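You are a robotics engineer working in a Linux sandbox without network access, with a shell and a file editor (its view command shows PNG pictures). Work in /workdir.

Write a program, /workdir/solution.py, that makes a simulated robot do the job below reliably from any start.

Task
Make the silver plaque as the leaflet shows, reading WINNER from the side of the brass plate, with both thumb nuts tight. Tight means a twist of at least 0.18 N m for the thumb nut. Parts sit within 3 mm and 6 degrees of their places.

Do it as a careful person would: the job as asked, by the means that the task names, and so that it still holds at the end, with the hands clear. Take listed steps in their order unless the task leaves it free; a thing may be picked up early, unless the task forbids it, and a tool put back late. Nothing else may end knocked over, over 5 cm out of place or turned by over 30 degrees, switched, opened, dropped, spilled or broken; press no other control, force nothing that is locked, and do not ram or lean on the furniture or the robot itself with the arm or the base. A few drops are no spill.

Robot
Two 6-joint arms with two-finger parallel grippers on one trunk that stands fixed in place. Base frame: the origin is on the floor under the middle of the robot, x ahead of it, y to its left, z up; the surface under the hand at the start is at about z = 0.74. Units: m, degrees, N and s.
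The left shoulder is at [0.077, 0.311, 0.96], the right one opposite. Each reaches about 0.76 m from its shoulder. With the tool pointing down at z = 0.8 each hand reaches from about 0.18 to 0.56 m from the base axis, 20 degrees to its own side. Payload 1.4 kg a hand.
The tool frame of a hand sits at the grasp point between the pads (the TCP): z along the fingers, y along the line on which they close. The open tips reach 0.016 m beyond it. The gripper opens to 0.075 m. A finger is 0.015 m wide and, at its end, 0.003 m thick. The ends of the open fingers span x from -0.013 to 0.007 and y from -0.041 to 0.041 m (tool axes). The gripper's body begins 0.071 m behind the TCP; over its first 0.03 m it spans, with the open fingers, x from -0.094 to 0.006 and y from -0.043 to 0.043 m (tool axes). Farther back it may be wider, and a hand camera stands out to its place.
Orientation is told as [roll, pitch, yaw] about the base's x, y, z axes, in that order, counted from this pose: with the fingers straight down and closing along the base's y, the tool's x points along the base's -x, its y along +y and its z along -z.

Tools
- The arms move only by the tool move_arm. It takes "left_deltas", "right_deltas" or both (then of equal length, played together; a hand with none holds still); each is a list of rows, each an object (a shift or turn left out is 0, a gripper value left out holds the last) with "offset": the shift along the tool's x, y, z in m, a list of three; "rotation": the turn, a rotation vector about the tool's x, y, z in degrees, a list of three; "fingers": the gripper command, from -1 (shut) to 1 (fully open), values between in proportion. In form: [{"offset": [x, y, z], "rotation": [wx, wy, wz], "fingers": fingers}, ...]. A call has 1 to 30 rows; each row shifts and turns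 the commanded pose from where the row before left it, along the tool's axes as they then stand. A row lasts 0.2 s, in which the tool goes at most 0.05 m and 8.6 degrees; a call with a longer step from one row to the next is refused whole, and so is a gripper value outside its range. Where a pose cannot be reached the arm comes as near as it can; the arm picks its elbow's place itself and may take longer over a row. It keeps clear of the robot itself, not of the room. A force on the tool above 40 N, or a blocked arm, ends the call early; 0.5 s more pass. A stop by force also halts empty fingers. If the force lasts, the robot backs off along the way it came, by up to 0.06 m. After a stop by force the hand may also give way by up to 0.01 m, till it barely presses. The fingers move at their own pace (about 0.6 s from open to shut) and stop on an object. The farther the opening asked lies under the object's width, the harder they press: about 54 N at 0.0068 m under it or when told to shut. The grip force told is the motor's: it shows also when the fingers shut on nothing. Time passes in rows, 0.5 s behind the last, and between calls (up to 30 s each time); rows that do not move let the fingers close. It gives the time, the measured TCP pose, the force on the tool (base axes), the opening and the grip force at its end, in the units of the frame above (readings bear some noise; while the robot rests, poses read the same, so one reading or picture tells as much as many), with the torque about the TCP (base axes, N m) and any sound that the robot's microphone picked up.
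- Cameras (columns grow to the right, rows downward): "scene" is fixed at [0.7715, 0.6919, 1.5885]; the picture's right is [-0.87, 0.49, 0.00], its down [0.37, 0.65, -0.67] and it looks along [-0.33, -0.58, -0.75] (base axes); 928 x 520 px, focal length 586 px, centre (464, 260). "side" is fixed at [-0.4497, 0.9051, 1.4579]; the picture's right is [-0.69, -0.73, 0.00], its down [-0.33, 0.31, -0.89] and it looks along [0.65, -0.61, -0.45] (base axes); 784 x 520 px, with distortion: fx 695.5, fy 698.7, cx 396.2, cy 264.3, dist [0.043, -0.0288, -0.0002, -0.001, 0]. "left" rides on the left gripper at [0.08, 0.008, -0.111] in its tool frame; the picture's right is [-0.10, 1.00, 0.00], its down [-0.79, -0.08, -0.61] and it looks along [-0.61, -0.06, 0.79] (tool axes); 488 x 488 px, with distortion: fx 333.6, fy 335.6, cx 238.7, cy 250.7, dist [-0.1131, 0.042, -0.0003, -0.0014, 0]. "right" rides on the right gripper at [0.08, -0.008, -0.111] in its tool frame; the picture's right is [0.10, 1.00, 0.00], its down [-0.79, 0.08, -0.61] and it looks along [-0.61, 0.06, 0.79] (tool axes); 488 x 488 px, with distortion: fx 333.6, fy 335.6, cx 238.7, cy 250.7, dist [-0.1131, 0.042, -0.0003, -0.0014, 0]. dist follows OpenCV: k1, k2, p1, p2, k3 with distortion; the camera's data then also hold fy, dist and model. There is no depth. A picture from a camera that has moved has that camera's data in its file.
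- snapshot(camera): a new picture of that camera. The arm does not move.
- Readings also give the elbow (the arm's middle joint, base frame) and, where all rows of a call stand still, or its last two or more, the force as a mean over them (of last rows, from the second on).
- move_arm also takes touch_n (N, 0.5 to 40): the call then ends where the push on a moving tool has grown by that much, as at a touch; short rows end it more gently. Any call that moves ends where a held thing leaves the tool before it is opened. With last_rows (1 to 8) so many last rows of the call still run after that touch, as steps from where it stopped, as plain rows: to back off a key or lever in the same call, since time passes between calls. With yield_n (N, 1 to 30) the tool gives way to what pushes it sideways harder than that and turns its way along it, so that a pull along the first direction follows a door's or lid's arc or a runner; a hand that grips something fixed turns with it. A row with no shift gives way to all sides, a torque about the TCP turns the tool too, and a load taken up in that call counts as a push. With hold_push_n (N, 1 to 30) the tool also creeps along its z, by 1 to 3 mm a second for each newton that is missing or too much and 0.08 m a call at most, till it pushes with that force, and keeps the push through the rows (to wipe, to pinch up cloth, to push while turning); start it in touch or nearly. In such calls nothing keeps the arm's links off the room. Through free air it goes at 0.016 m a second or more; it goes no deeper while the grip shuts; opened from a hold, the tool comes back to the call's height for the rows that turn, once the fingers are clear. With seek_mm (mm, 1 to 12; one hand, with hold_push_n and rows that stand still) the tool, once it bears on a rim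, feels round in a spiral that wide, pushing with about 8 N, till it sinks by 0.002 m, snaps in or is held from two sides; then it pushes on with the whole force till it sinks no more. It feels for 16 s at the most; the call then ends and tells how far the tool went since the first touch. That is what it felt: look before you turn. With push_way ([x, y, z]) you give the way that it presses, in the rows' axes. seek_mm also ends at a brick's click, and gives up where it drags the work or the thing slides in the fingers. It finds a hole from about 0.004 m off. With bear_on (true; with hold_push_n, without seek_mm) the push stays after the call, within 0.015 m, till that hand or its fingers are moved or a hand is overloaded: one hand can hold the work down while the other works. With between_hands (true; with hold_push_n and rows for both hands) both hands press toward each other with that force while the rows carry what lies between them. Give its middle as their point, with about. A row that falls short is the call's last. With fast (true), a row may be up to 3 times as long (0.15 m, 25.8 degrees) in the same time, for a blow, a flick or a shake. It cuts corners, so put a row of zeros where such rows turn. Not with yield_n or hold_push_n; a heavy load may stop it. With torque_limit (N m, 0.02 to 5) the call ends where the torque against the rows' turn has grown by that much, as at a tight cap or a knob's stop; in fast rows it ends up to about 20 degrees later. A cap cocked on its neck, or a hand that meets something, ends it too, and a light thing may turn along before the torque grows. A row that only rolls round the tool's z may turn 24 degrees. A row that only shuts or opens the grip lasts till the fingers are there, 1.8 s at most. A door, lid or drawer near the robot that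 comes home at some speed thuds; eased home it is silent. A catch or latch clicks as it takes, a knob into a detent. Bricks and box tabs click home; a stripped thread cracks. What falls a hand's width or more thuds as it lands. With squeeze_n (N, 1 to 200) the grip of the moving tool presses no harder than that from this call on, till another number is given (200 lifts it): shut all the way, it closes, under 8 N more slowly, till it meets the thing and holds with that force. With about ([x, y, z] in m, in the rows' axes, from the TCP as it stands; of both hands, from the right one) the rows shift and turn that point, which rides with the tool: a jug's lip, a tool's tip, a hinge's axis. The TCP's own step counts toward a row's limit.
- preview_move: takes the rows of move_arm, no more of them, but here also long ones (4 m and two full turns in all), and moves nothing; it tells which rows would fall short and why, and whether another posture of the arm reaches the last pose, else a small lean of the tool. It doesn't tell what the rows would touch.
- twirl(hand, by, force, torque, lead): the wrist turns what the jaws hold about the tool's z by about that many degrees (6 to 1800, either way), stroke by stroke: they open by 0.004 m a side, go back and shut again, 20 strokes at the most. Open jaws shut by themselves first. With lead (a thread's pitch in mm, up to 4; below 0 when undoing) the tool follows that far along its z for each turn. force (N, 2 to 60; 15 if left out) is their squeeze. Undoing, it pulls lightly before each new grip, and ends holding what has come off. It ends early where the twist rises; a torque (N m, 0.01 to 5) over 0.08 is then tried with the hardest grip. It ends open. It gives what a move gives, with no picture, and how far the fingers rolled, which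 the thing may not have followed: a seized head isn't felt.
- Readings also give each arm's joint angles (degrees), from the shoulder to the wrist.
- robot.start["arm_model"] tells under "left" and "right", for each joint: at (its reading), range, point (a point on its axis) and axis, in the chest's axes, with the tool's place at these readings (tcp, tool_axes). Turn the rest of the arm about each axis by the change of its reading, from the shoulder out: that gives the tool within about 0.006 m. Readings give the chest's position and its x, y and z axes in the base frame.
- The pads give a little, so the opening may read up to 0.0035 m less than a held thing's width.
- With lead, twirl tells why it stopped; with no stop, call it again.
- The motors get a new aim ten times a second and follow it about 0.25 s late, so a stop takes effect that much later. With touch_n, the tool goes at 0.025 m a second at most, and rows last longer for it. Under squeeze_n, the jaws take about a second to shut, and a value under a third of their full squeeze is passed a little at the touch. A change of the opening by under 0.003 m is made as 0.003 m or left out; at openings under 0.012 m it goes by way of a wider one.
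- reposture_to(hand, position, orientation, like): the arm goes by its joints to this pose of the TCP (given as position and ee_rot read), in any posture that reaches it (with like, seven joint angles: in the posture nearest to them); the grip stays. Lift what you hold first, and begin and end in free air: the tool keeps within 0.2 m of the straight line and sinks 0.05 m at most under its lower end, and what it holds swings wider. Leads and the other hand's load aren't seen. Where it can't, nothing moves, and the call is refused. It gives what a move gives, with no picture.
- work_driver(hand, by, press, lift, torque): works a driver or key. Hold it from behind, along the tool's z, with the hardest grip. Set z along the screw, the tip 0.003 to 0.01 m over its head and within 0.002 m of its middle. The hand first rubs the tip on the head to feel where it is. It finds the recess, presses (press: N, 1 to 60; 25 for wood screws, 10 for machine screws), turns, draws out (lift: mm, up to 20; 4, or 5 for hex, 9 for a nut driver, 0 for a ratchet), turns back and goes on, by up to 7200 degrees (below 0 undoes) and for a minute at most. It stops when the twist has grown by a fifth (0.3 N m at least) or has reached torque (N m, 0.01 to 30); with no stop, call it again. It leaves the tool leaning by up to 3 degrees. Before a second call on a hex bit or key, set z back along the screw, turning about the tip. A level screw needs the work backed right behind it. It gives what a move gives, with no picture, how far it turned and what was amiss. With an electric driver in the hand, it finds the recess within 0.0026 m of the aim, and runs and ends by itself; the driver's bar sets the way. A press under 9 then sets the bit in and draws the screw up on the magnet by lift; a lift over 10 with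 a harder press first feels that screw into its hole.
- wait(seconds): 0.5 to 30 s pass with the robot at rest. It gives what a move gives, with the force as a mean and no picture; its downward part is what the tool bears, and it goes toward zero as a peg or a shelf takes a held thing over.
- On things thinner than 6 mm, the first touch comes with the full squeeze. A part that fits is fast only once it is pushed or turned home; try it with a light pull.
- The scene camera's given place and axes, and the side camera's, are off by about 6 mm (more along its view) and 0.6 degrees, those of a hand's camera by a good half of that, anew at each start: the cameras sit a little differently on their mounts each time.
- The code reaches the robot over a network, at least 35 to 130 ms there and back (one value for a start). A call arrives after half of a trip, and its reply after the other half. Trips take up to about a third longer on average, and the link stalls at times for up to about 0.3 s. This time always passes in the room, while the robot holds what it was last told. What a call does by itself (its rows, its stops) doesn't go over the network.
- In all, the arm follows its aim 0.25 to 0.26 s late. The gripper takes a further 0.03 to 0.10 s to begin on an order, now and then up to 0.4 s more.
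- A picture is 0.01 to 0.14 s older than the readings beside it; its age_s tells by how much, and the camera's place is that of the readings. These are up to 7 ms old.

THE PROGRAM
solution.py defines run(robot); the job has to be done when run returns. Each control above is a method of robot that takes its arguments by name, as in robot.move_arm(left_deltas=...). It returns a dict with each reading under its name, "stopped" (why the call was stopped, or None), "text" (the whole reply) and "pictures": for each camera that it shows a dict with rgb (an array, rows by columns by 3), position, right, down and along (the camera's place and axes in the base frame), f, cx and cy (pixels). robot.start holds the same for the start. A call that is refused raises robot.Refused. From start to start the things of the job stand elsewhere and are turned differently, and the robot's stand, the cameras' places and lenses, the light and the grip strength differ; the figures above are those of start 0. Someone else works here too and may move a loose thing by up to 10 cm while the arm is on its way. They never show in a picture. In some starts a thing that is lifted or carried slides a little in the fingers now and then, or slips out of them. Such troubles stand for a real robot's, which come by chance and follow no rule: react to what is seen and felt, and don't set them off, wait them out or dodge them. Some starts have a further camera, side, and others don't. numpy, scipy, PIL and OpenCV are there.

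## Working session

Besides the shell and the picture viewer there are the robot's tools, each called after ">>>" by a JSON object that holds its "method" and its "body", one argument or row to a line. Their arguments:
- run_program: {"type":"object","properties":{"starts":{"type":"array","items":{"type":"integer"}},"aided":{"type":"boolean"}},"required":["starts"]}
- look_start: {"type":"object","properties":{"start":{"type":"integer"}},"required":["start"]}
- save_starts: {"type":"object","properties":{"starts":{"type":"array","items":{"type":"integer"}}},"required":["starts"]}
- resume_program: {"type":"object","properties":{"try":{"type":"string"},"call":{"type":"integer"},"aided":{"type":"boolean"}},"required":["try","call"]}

Start 0 reads:
time: 0.0
left_position: [0.2652, 0.4584, 0.9717]
left_ee_rot: [0.2, 0.1, 0.3]
left_contact_force: [0.5, 0.4, 0.3]
left_torque: [0.01, 0.01, 0.0]
left_gripper_width: 0.0751
left_finger_force: 0.1
left_joint angles: [-32.3, 5.1, 0.0, 101.1, 73.8, 90.2, -32.0]
left_elbow: [0.0969, 0.3231, 1.223]
right_position: [0.2946, -0.1566, 0.9728]
right_ee_rot: [0.6, 0.0, 0.1]
right_contact_force: [0.2, 0.1, 0.0]
right_torque: [0.03, 0.02, 0.0]
right_gripper_width: 0.0751
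right_finger_force: 0.0
right_joint angles: [26.9, 8.7, 0.0, 96.8, 74.2, 89.4, 26.9]
right_elbow: [0.113, -0.2734, 1.2212]
chest position: [0.0001, 0.0, 0.96]
chest axes: [[1.0, 0.0004, 0.0], [-0.0004, 1.0, 0.0], [0.0, 0.0, 1.0]]
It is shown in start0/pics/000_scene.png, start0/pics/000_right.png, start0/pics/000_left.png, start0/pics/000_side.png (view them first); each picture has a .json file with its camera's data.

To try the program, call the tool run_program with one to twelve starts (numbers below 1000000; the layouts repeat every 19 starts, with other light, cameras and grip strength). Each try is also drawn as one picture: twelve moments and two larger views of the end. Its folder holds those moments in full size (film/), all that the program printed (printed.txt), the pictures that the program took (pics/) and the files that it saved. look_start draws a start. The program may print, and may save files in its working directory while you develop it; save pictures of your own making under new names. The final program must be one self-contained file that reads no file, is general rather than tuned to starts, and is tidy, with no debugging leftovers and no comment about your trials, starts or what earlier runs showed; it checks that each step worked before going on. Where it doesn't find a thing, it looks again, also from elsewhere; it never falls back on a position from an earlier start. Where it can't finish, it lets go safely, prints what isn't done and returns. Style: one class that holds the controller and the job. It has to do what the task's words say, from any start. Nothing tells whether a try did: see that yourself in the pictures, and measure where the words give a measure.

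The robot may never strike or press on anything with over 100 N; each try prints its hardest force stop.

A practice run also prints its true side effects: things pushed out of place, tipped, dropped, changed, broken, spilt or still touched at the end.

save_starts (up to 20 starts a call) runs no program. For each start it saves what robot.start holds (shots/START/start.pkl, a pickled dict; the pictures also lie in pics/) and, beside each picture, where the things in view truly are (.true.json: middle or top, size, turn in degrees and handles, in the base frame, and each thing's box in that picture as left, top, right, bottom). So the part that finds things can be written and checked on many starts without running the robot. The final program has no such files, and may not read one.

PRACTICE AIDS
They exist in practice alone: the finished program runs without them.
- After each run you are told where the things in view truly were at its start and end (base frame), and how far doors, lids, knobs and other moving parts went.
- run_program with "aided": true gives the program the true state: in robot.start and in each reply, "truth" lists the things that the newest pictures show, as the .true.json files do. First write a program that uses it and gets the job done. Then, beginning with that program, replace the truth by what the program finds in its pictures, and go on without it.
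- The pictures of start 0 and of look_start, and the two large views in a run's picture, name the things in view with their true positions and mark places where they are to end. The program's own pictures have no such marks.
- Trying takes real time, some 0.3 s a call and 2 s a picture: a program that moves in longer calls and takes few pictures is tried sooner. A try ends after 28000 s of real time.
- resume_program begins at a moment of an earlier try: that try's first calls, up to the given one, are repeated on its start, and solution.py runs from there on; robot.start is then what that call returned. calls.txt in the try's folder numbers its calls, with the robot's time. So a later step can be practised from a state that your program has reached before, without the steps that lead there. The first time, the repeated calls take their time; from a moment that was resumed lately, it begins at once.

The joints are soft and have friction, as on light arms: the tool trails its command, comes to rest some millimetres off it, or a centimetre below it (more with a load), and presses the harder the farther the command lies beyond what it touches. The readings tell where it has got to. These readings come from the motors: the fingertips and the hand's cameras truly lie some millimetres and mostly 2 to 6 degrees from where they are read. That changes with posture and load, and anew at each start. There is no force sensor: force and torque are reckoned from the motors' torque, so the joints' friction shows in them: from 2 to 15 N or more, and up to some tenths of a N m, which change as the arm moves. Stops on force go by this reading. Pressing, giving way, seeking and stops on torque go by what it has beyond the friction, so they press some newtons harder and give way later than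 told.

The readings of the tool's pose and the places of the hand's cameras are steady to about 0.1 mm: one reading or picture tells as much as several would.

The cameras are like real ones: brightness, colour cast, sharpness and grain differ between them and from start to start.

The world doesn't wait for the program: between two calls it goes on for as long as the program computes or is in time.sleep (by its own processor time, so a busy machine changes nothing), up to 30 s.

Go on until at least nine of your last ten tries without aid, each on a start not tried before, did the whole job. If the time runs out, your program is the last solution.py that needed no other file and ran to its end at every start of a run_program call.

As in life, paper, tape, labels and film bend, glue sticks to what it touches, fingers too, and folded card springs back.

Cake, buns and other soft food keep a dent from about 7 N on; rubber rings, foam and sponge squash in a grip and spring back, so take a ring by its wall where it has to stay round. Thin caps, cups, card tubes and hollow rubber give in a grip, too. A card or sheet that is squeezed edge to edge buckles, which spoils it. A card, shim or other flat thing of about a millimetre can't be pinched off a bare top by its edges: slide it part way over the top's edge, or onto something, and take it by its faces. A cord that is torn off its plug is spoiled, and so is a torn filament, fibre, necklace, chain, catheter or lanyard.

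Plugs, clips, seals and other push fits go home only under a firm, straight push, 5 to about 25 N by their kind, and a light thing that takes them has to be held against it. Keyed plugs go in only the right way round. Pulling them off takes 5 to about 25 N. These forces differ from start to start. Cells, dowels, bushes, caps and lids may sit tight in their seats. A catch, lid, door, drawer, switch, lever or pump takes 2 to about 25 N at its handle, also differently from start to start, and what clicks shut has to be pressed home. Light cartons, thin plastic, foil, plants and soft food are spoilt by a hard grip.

```bash
cd /workdir; ls -laR . | head -50; cat start0/pics/*.json; nproc; python3 -V
```

```text
.:
total 16
drwxr-xr-x  4 agent agent 4096 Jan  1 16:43 .
drwxr-xr-x 22 root  root  4096 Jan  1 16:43 ..
drwxr-xr-x  2 agent agent 4096 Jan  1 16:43 pics
drwxr-xr-x  3 agent agent 4096 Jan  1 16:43 start0

./pics:
total 8
drwxr-xr-x 2 agent agent 4096 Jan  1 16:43 .
drwxr-xr-x 4 agent agent 4096 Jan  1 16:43 ..

./start0:
total 12
drwxr-xr-x 3 agent agent 4096 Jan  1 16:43 .
drwxr-xr-x 4 agent agent 4096 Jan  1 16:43 ..
drwxr-xr-x 2 agent agent 4096 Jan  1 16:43 pics

./start0/pics:
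total 1988
drwxr-xr-x 2 agent agent   4096 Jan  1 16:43 .
drwxr-xr-x 3 agent agent   4096 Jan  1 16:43 ..
-rw-r--r-- 1 agent agent    277 Jan  1  1970 000_left.json
-rw-r--r-- 1 agent agent 286909 Jan  1  1970 000_left.png
-rw-r--r-- 1 agent agent    275 Jan  1  1970 000_right.json
-rw-r--r-- 1 agent agent 298814 Jan  1  1970 000_right.png
-rw-r--r-- 1 agent agent    198 Jan  1  1970 000_scene.json
-rw-r--r-- 1 agent agent 793114 Jan  1  1970 000_scene.png
-rw-r--r-- 1 agent agent    277 Jan  1  1970 000_side.json
-rw-r--r-- 1 agent agent 623188 Jan  1  1970 000_side.png
{"position": [0.1851, 0.4656, 1.0829], "right": [0.0913, 0.9958, 0.0042], "down": [0.789, -0.0749, 0.6097], "along": [0.6075, -0.0523, -0.7926], "f": 333.6, "cx": 238.7, "cy": 250.7, "fy": 335.6, "dist": [-0.1131, 0.042, -0.0003, -0.0014, 0], "model": "radial", "age_s": 0.093}{"position": [0.2142, -0.166, 1.0836], "right": [-0.0991, 0.9951, 0.0122], "down": [0.787, 0.0709, 0.6129], "along": [0.609, 0.0703, -0.7901], "f": 333.6, "cx": 238.7, "cy": 250.7, "fy": 335.6, "dist": [-0.1131, 0.042, -0.0003, -0.0014, 0], "model": "radial", "age_s": 0.114}{"position": [0.7715, 0.6919, 1.5885], "right": [-0.8692, 0.4945, 0.0], "down": [0.3691, 0.6488, -0.6654], "along": [-0.3291, -0.5784, -0.7465], "f": 586.2, "cx": 464.0, "cy": 260.0, "age_s": 0.092}{"position": [-0.4497, 0.9051, 1.4579], "right": [-0.6858, -0.7278, 0.0], "down": [-0.3268, 0.3079, -0.8935], "along": [0.6503, -0.6128, -0.449], "f": 695.5, "cx": 396.2, "cy": 264.3, "fy": 698.7, "dist": [0.043, -0.0288, -0.0002, -0.001, 0], "model": "radial", "age_s": 0.108}2
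Python 3.13.15
```

View /workdir/start0/pics/000_scene.png

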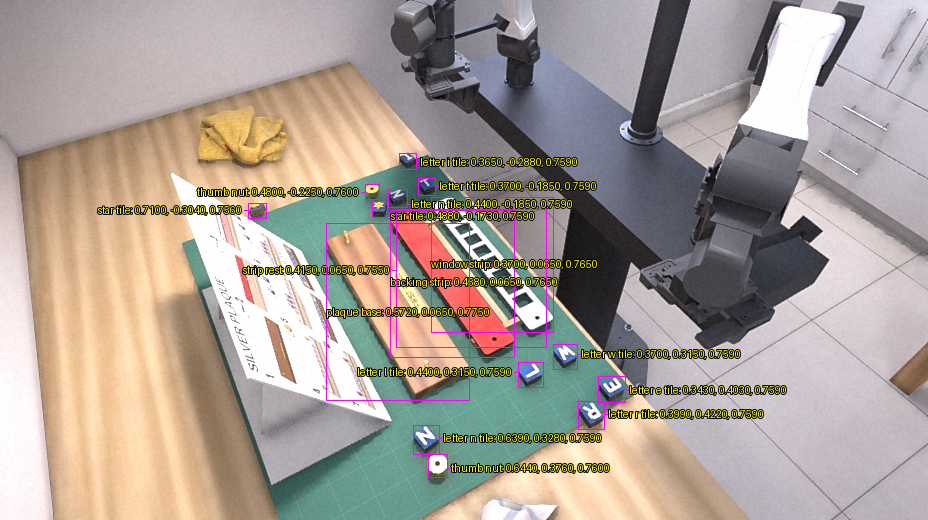

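View /workdir/start0/pics/000_right.png

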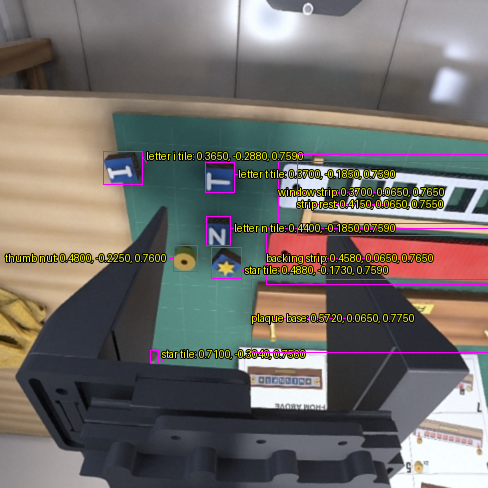

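View /workdir/start0/pics/000_left.png

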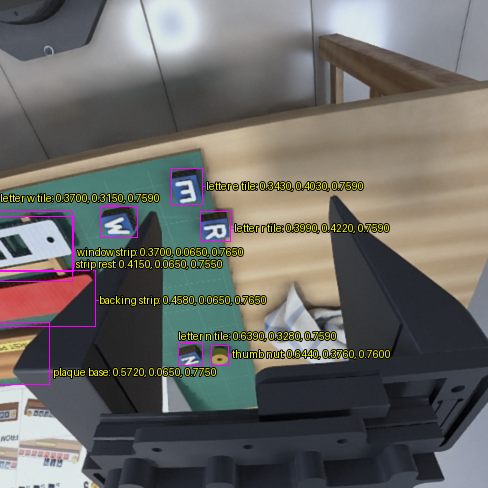

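View /workdir/start0/pics/000_side.png

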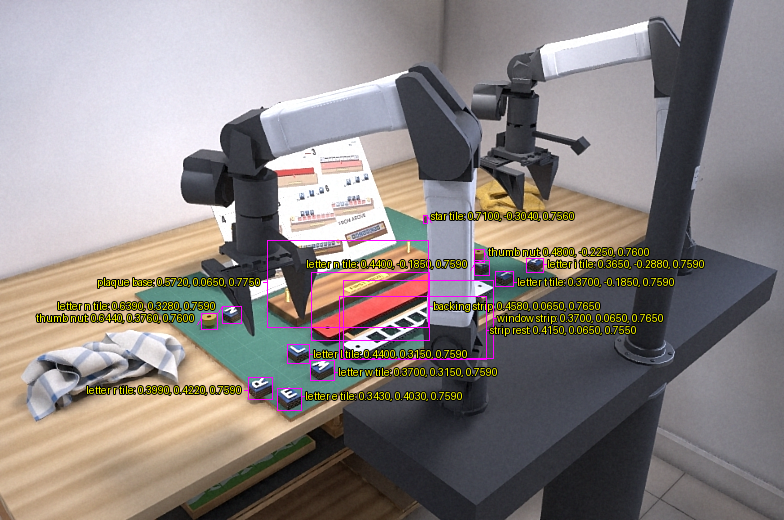

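>>> {"method": "save_starts", "body": {
  "starts": [0,1,2,3,4,5,6,7,8,9,10,11,12,13,14,15,16,17,18]
}}

```text
shots/0: start.pkl, pics/000_scene.true.json, pics/000_right.true.json, pics/000_left.true.json, pics/000_side.true.json
shots/1: start.pkl, pics/000_scene.true.json, pics/000_right.true.json, pics/000_left.true.json, pics/000_side.true.json
shots/2: start.pkl, pics/000_scene.true.json, pics/000_right.true.json, pics/000_left.true.json, pics/000_side.true.json
shots/3: start.pkl, pics/000_scene.true.json, pics/000_right.true.json, pics/000_left.true.json, pics/000_side.true.json
shots/4: start.pkl, pics/000_scene.true.json, pics/000_right.true.json, pics/000_left.true.json, pics/000_side.true.json
shots/5: start.pkl, pics/000_scene.true.json, pics/000_right.true.json, pics/000_left.true.json, pics/000_side.true.json
shots/6: start.pkl, pics/000_scene.true.json, pics/000_right.true.json, pics/000_left.true.json, pics/000_side.true.json
shots/7: start.pkl, pics/000_scene.true.json, pics/000_right.true.json, pics/000_left.true.json, pics/000_side.true.json
shots/8: start.pkl, pics/000_scene.true.json, pics/000_right.true.json, pics/000_left.true.json, pics/000_side.true.json
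shots/9: start.pkl, pics/000_scene.true.json, pics/000_right.true.json, pics/000_left.true.json, pics/000_side.true.json
shots/10: start.pkl, pics/000_scene.true.json, pics/000_right.true.json, pics/000_left.true.json, pics/000_side.true.json
shots/11: start.pkl, pics/000_scene.true.json, pics/000_right.true.json, pics/000_left.true.json, pics/000_side.true.json
shots/12: start.pkl, pics/000_scene.true.json, pics/000_right.true.json, pics/000_left.true.json, pics/000_side.true.json
shots/13: start.pkl, pics/000_scene.true.json, pics/000_right.true.json, pics/000_left.true.json, pics/000_side.true.json
shots/14: start.pkl, pics/000_scene.true.json, pics/000_right.true.json, pics/000_left.true.json, pics/000_side.true.json
shots/15: start.pkl, pics/000_scene.true.json, pics/000_right.true.json, pics/000_left.true.json, pics/000_side.true.json
shots/16: start.pkl, pics/000_scene.true.json, pics/000_right.true.json, pics/000_left.true.json, pics/000_side.true.json
shots/17: start.pkl, pics/000_scene.true.json, pics/000_right.true.json, pics/000_left.true.json, pics/000_side.true.json
shots/18: start.pkl, pics/000_scene.true.json, pics/000_right.true.json, pics/000_left.true.json, pics/000_side.true.json
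```

```bash
cd /workdir; ls -R shots | head -40; ls pics | head; python3 -c "
import cv2, scipy, numpy, PIL; print(cv2.__version__, scipy.__version__, numpy.__version__, PIL.__version__)"; pip list 2>/dev/null; free -g
```

```text
shots:
0
1
10
11
12
13
14
15
16
17
18
2
3
4
5
6
7
8
9

shots/0:
pics
start.pkl

shots/0/pics:
000_left.json
000_left.png
000_left.true.json
000_right.json
000_right.png
000_right.true.json
000_scene.json
000_scene.png
000_scene.true.json
000_side.json
000_side.png
000_side.true.json

shots/1:
4.12.0 1.16.1 2.3.5 12.3.0
               total        used        free      shared  buff/cache   available
Mem:               3           0           3           0           0           3
Swap:              0           0           0
```

View /workdir/shots/0/pics/000_scene.png

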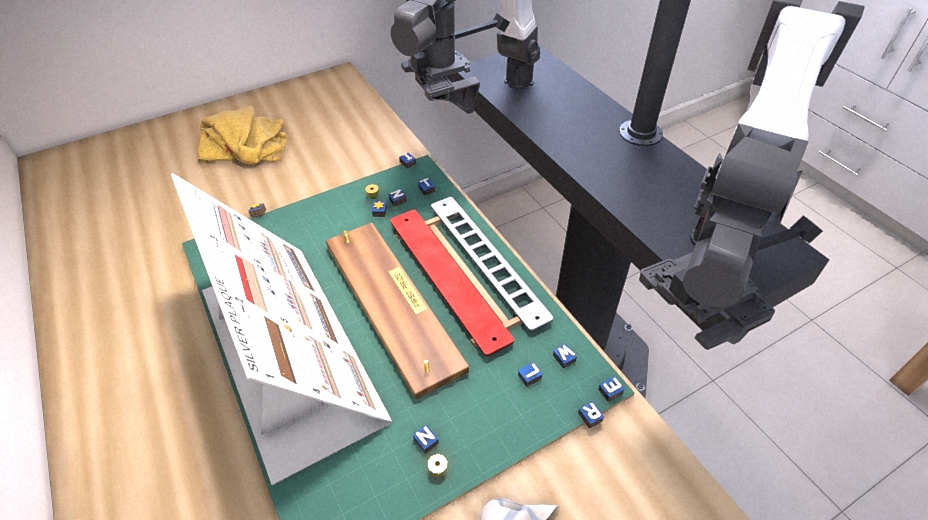

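```bash
cd /workdir; mkdir -p tmp; cat > tools_mont.py <<'E'
import cv2, numpy as np, sys
def mont(files, cols, out, scale=1.0, labels=None):
    ims=[]
    for i,f in enumerate(files):
        im=cv2.imread(f) if isinstance(f,str) else f
        if scale!=1: im=cv2.resize(im,None,fx=scale,fy=scale,interpolation=cv2.INTER_AREA if scale<1 else cv2.INTER_CUBIC)
        im=im.copy()
        t=labels[i] if labels else (f[-28:] if isinstance(f,str) else str(i))
        cv2.putText(im,t,(4,14),0,0.45,(0,0,0),3);cv2.putText(im,t,(4,14),0,0.45,(0,255,255),1)
        ims.append(im)
    h=max(i.shape[0] for i in ims);w=max(i.shape[1] for i in ims)
    rows=(len(ims)+cols-1)//cols
    M=np.zeros((rows*h,cols*w,3),np.uint8)
    for k,im in enumerate(ims):
        r,c=divmod(k,cols);M[r*h:r*h+im.shape[0],c*w:c*w+im.shape[1]]=im
    cv2.imwrite(out,M)
if __name__=='__main__':
    mont(sys.argv[4:],int(sys.argv[1]),sys.argv[3],float(sys.argv[2]))
E
python3 tools_mont.py 2 1 tmp/a.png shots/{1,2,3,4,5,6}/pics/000_scene.png
python3 tools_mont.py 2 1 tmp/b.png shots/{7,8,9,10,11,12}/pics/000_scene.png
python3 tools_mont.py 2 1 tmp/c.png shots/{13,14,15,16,17,18}/pics/000_scene.png
python3 - <<'E'
import json,glob
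for s in range(19):
    T={}
    for f in glob.glob(f'shots/{s}/pics/*.true.json'):
        for t in json.load(open(f))['things']:
            T[(t['name'],tuple(t['centre']))]=t
    print('---',s)
    print('; '.join(f"{k[0].replace('letter ','').replace(' tile','')} {k[1][0]:.3f},{k[1][1]:.3f},{k[1][2]:.3f} {t['yaw']:.0f}"+(f" TILT{t['tilt']}" if t['tilt'] else '') for k,t in sorted(T.items())))
E
```

```text
--- 0
backing strip 0.458,0.065,0.765 -90; e 0.343,0.403,0.759 -91; i 0.365,-0.288,0.759 9; l 0.440,0.315,0.759 -90; n 0.440,-0.185,0.759 -90; n 0.639,0.328,0.759 9; r 0.399,0.422,0.759 -3; t 0.370,-0.185,0.759 -180; w 0.370,0.315,0.759 0; plaque base 0.572,0.065,0.775 -90; star 0.488,-0.173,0.759 -32; star 0.710,-0.304,0.756 -23 TILT23; strip rest 0.415,0.065,0.755 -90; thumb nut 0.480,-0.225,0.760 91; thumb nut 0.644,0.376,0.760 7; window strip 0.370,0.065,0.765 -90
--- 1
backing strip 0.508,-0.035,0.765 -90; e 0.484,0.293,0.759 -57; i 0.373,-0.268,0.759 -90; l 0.490,0.215,0.759 -90; n 0.553,-0.303,0.759 -49; n 0.709,0.241,0.759 61; r 0.608,0.309,0.759 21; t 0.420,-0.285,0.759 180; w 0.420,0.215,0.759 0; plaque base 0.622,-0.035,0.775 -90; star 0.581,-0.366,0.759 -83; star 0.640,-0.273,0.759 -141; strip rest 0.465,-0.035,0.755 -90; thumb nut 0.363,-0.350,0.760 -66; thumb nut 0.396,0.272,0.760 -161; window strip 0.420,-0.035,0.765 -90
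--- 2
backing strip 0.458,0.015,0.765 -90; e 0.667,0.265,0.759 -167; i 0.425,-0.287,0.759 -129; l 0.440,0.265,0.759 -90; n 0.477,-0.249,0.759 109; n 0.518,0.364,0.759 93; r 0.358,0.356,0.759 -39; t 0.370,-0.235,0.759 180; w 0.370,0.265,0.759 0; plaque base 0.572,0.015,0.775 -90; star 0.549,-0.242,0.759 13; star 0.649,-0.289,0.759 175; strip rest 0.415,0.015,0.755 -90; thumb nut 0.536,-0.319,0.760 19; thumb nut 0.548,0.241,0.760 176; window strip 0.370,0.015,0.765 -90
--- 3
backing strip 0.508,0.115,0.765 -90; e 0.390,0.445,0.759 -41; i 0.391,-0.212,0.759 -13; l 0.490,0.365,0.759 -90; n 0.371,0.353,0.759 99; n 0.498,-0.150,0.759 -146; r 0.520,0.415,0.759 123; w 0.420,0.365,0.759 0; plaque base 0.622,0.115,0.775 -90; plaque project board 0.640,0.115,0.744 -90; star 0.627,-0.112,0.759 -108; star 0.718,-0.197,0.759 48; strip rest 0.465,0.115,0.755 -90; thumb nut 0.505,-0.224,0.760 63; thumb nut 0.672,0.376,0.760 -164; window strip 0.420,0.115,0.765 -90
--- 4
backing strip 0.458,0.165,0.765 -90; e 0.464,0.478,0.759 50; i 0.335,-0.164,0.759 31; l 0.440,0.415,0.759 -90; n 0.322,0.381,0.759 -5; n 0.599,-0.071,0.759 -115; r 0.586,0.503,0.759 -61; w 0.370,0.415,0.759 0; plaque base 0.572,0.165,0.775 -90; plaque project board 0.590,0.165,0.744 -90; star 0.445,-0.143,0.759 -8; star 0.455,-0.092,0.759 180; strip rest 0.415,0.165,0.755 -90; thumb nut 0.397,0.540,0.752 44 TILT65; thumb nut 0.656,-0.147,0.760 140; window strip 0.370,0.165,0.765 -90
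--- 5
backing strip 0.508,0.015,0.765 -90; e 0.698,0.353,0.759 -154; i 0.636,-0.286,0.759 -14; l 0.490,0.265,0.759 -90; n 0.396,0.362,0.759 -160; n 0.475,-0.233,0.759 -171; r 0.600,0.257,0.759 11; t 0.420,-0.235,0.759 180; w 0.420,0.265,0.759 0; plaque base 0.622,0.015,0.775 -90; star 0.373,-0.280,0.759 -145; star 0.595,-0.233,0.759 -7; strip rest 0.465,0.015,0.755 -90; thumb nut 0.514,-0.339,0.760 42; thumb nut 0.701,0.290,0.760 114; window strip 0.420,0.015,0.765 -90
--- 6
backing strip 0.458,-0.035,0.765 -90; e 0.319,0.206,0.759 59; i 0.325,-0.311,0.759 170; l 0.440,0.215,0.759 -90; n 0.343,0.317,0.759 163; n 0.427,-0.282,0.759 -11; r 0.405,0.333,0.756 129 TILT24; t 0.370,-0.285,0.759 -180; w 0.370,0.215,0.759 0; plaque base 0.572,-0.035,0.775 -90; star 0.374,-0.393,0.759 -178; star 0.510,-0.285,0.759 -90; strip rest 0.415,-0.035,0.755 -90; thumb nut 0.645,0.298,0.760 63; thumb nut 0.656,-0.355,0.760 -1; window strip 0.370,-0.035,0.765 -90
--- 7
backing strip 0.508,0.065,0.765 -90; e 0.560,0.315,0.759 180; i 0.444,-0.307,0.755 -131 TILT19; l 0.490,0.315,0.759 -90; n 0.463,-0.203,0.759 14; n 0.640,0.355,0.759 121; r 0.493,0.394,0.759 -144; t 0.420,-0.185,0.759 180; w 0.420,0.315,0.759 0; plaque base 0.622,0.065,0.775 -90; star 0.387,-0.276,0.759 -170; star 0.619,-0.199,0.759 -116; strip rest 0.465,0.065,0.755 -90; thumb nut 0.632,0.410,0.760 -155; thumb nut 0.698,-0.292,0.760 4; window strip 0.420,0.065,0.765 -90
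--- 8
backing strip 0.558,0.015,0.765 -90; e 0.759,0.266,0.759 117; i 0.429,-0.287,0.759 -65; l 0.540,0.265,0.759 -90; n 0.505,0.350,0.759 -167; n 0.517,-0.215,0.759 -176; r 0.559,0.322,0.759 58; t 0.470,-0.235,0.759 -180; w 0.470,0.265,0.759 0; star 0.544,-0.332,0.759 115; star 0.744,-0.245,0.759 -58; strip rest 0.515,0.015,0.755 -90; thumb nut 0.491,-0.337,0.760 86; thumb nut 0.684,0.390,0.752 173 TILT65; window strip 0.470,0.015,0.765 -90
--- 9
backing strip 0.508,0.015,0.765 -90; e 0.385,0.367,0.759 -33; i 0.475,-0.310,0.759 -157; l 0.490,0.265,0.759 -90; n 0.462,0.365,0.759 34; n 0.467,-0.221,0.759 100; r 0.645,0.366,0.759 122; t 0.420,-0.235,0.759 180; w 0.420,0.265,0.759 0; star 0.539,-0.254,0.759 58; star 0.712,-0.352,0.757 -17 TILT28; thumb nut 0.610,-0.270,0.760 60; thumb nut 0.663,0.249,0.760 -37; window strip 0.420,0.015,0.765 -90
--- 10
backing strip 0.458,0.165,0.765 -90; e 0.605,0.505,0.759 8; i 0.599,-0.116,0.759 171; l 0.440,0.415,0.759 -90; n 0.396,0.485,0.759 76; n 0.416,-0.082,0.759 -78; r 0.493,0.398,0.759 -61; t 0.370,-0.085,0.759 180; w 0.370,0.415,0.759 0; plaque base 0.572,0.165,0.775 -90; star 0.524,-0.084,0.759 73; star 0.538,-0.143,0.759 -28; strip rest 0.415,0.165,0.755 -90; thumb nut 0.399,-0.237,0.751 67 TILT180; thumb nut 0.611,0.403,0.760 143; window strip 0.370,0.165,0.765 -90
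--- 11
backing strip 0.458,0.015,0.765 -90; e 0.639,0.334,0.759 8; i 0.409,-0.344,0.759 -63; l 0.440,0.265,0.759 -90; n 0.398,0.343,0.759 -105; n 0.473,-0.237,0.759 -73; r 0.488,0.383,0.756 -170 TILT28; t 0.370,-0.235,0.759 -180; w 0.370,0.265,0.759 0; plaque base 0.572,0.015,0.775 -90; star 0.535,-0.252,0.759 119; star 0.583,-0.318,0.759 145; strip rest 0.415,0.015,0.755 -90; thumb nut 0.543,0.255,0.760 -74; thumb nut 0.667,-0.284,0.760 13; window strip 0.370,0.015,0.765 -90
--- 12
backing strip 0.508,0.115,0.765 -90; e 0.372,0.395,0.759 -30; i 0.377,-0.202,0.759 106; l 0.490,0.365,0.759 -90; n 0.509,-0.157,0.759 -169; n 0.587,0.455,0.759 9; r 0.431,0.447,0.759 79; t 0.420,-0.135,0.759 -180; w 0.420,0.365,0.759 0; plaque base 0.622,0.115,0.775 -90; star 0.442,-0.240,0.759 -85; star 0.574,-0.113,0.759 79; strip rest 0.465,0.115,0.755 -90; thumb nut 0.523,0.456,0.760 39; thumb nut 0.569,-0.197,0.760 -153; window strip 0.420,0.115,0.765 -90
--- 13Traceback (most recent call last):
  File "<stdin>", line 8, in <module>
  File "<stdin>", line 8, in <genexpr>
KeyError: 'yaw'
```

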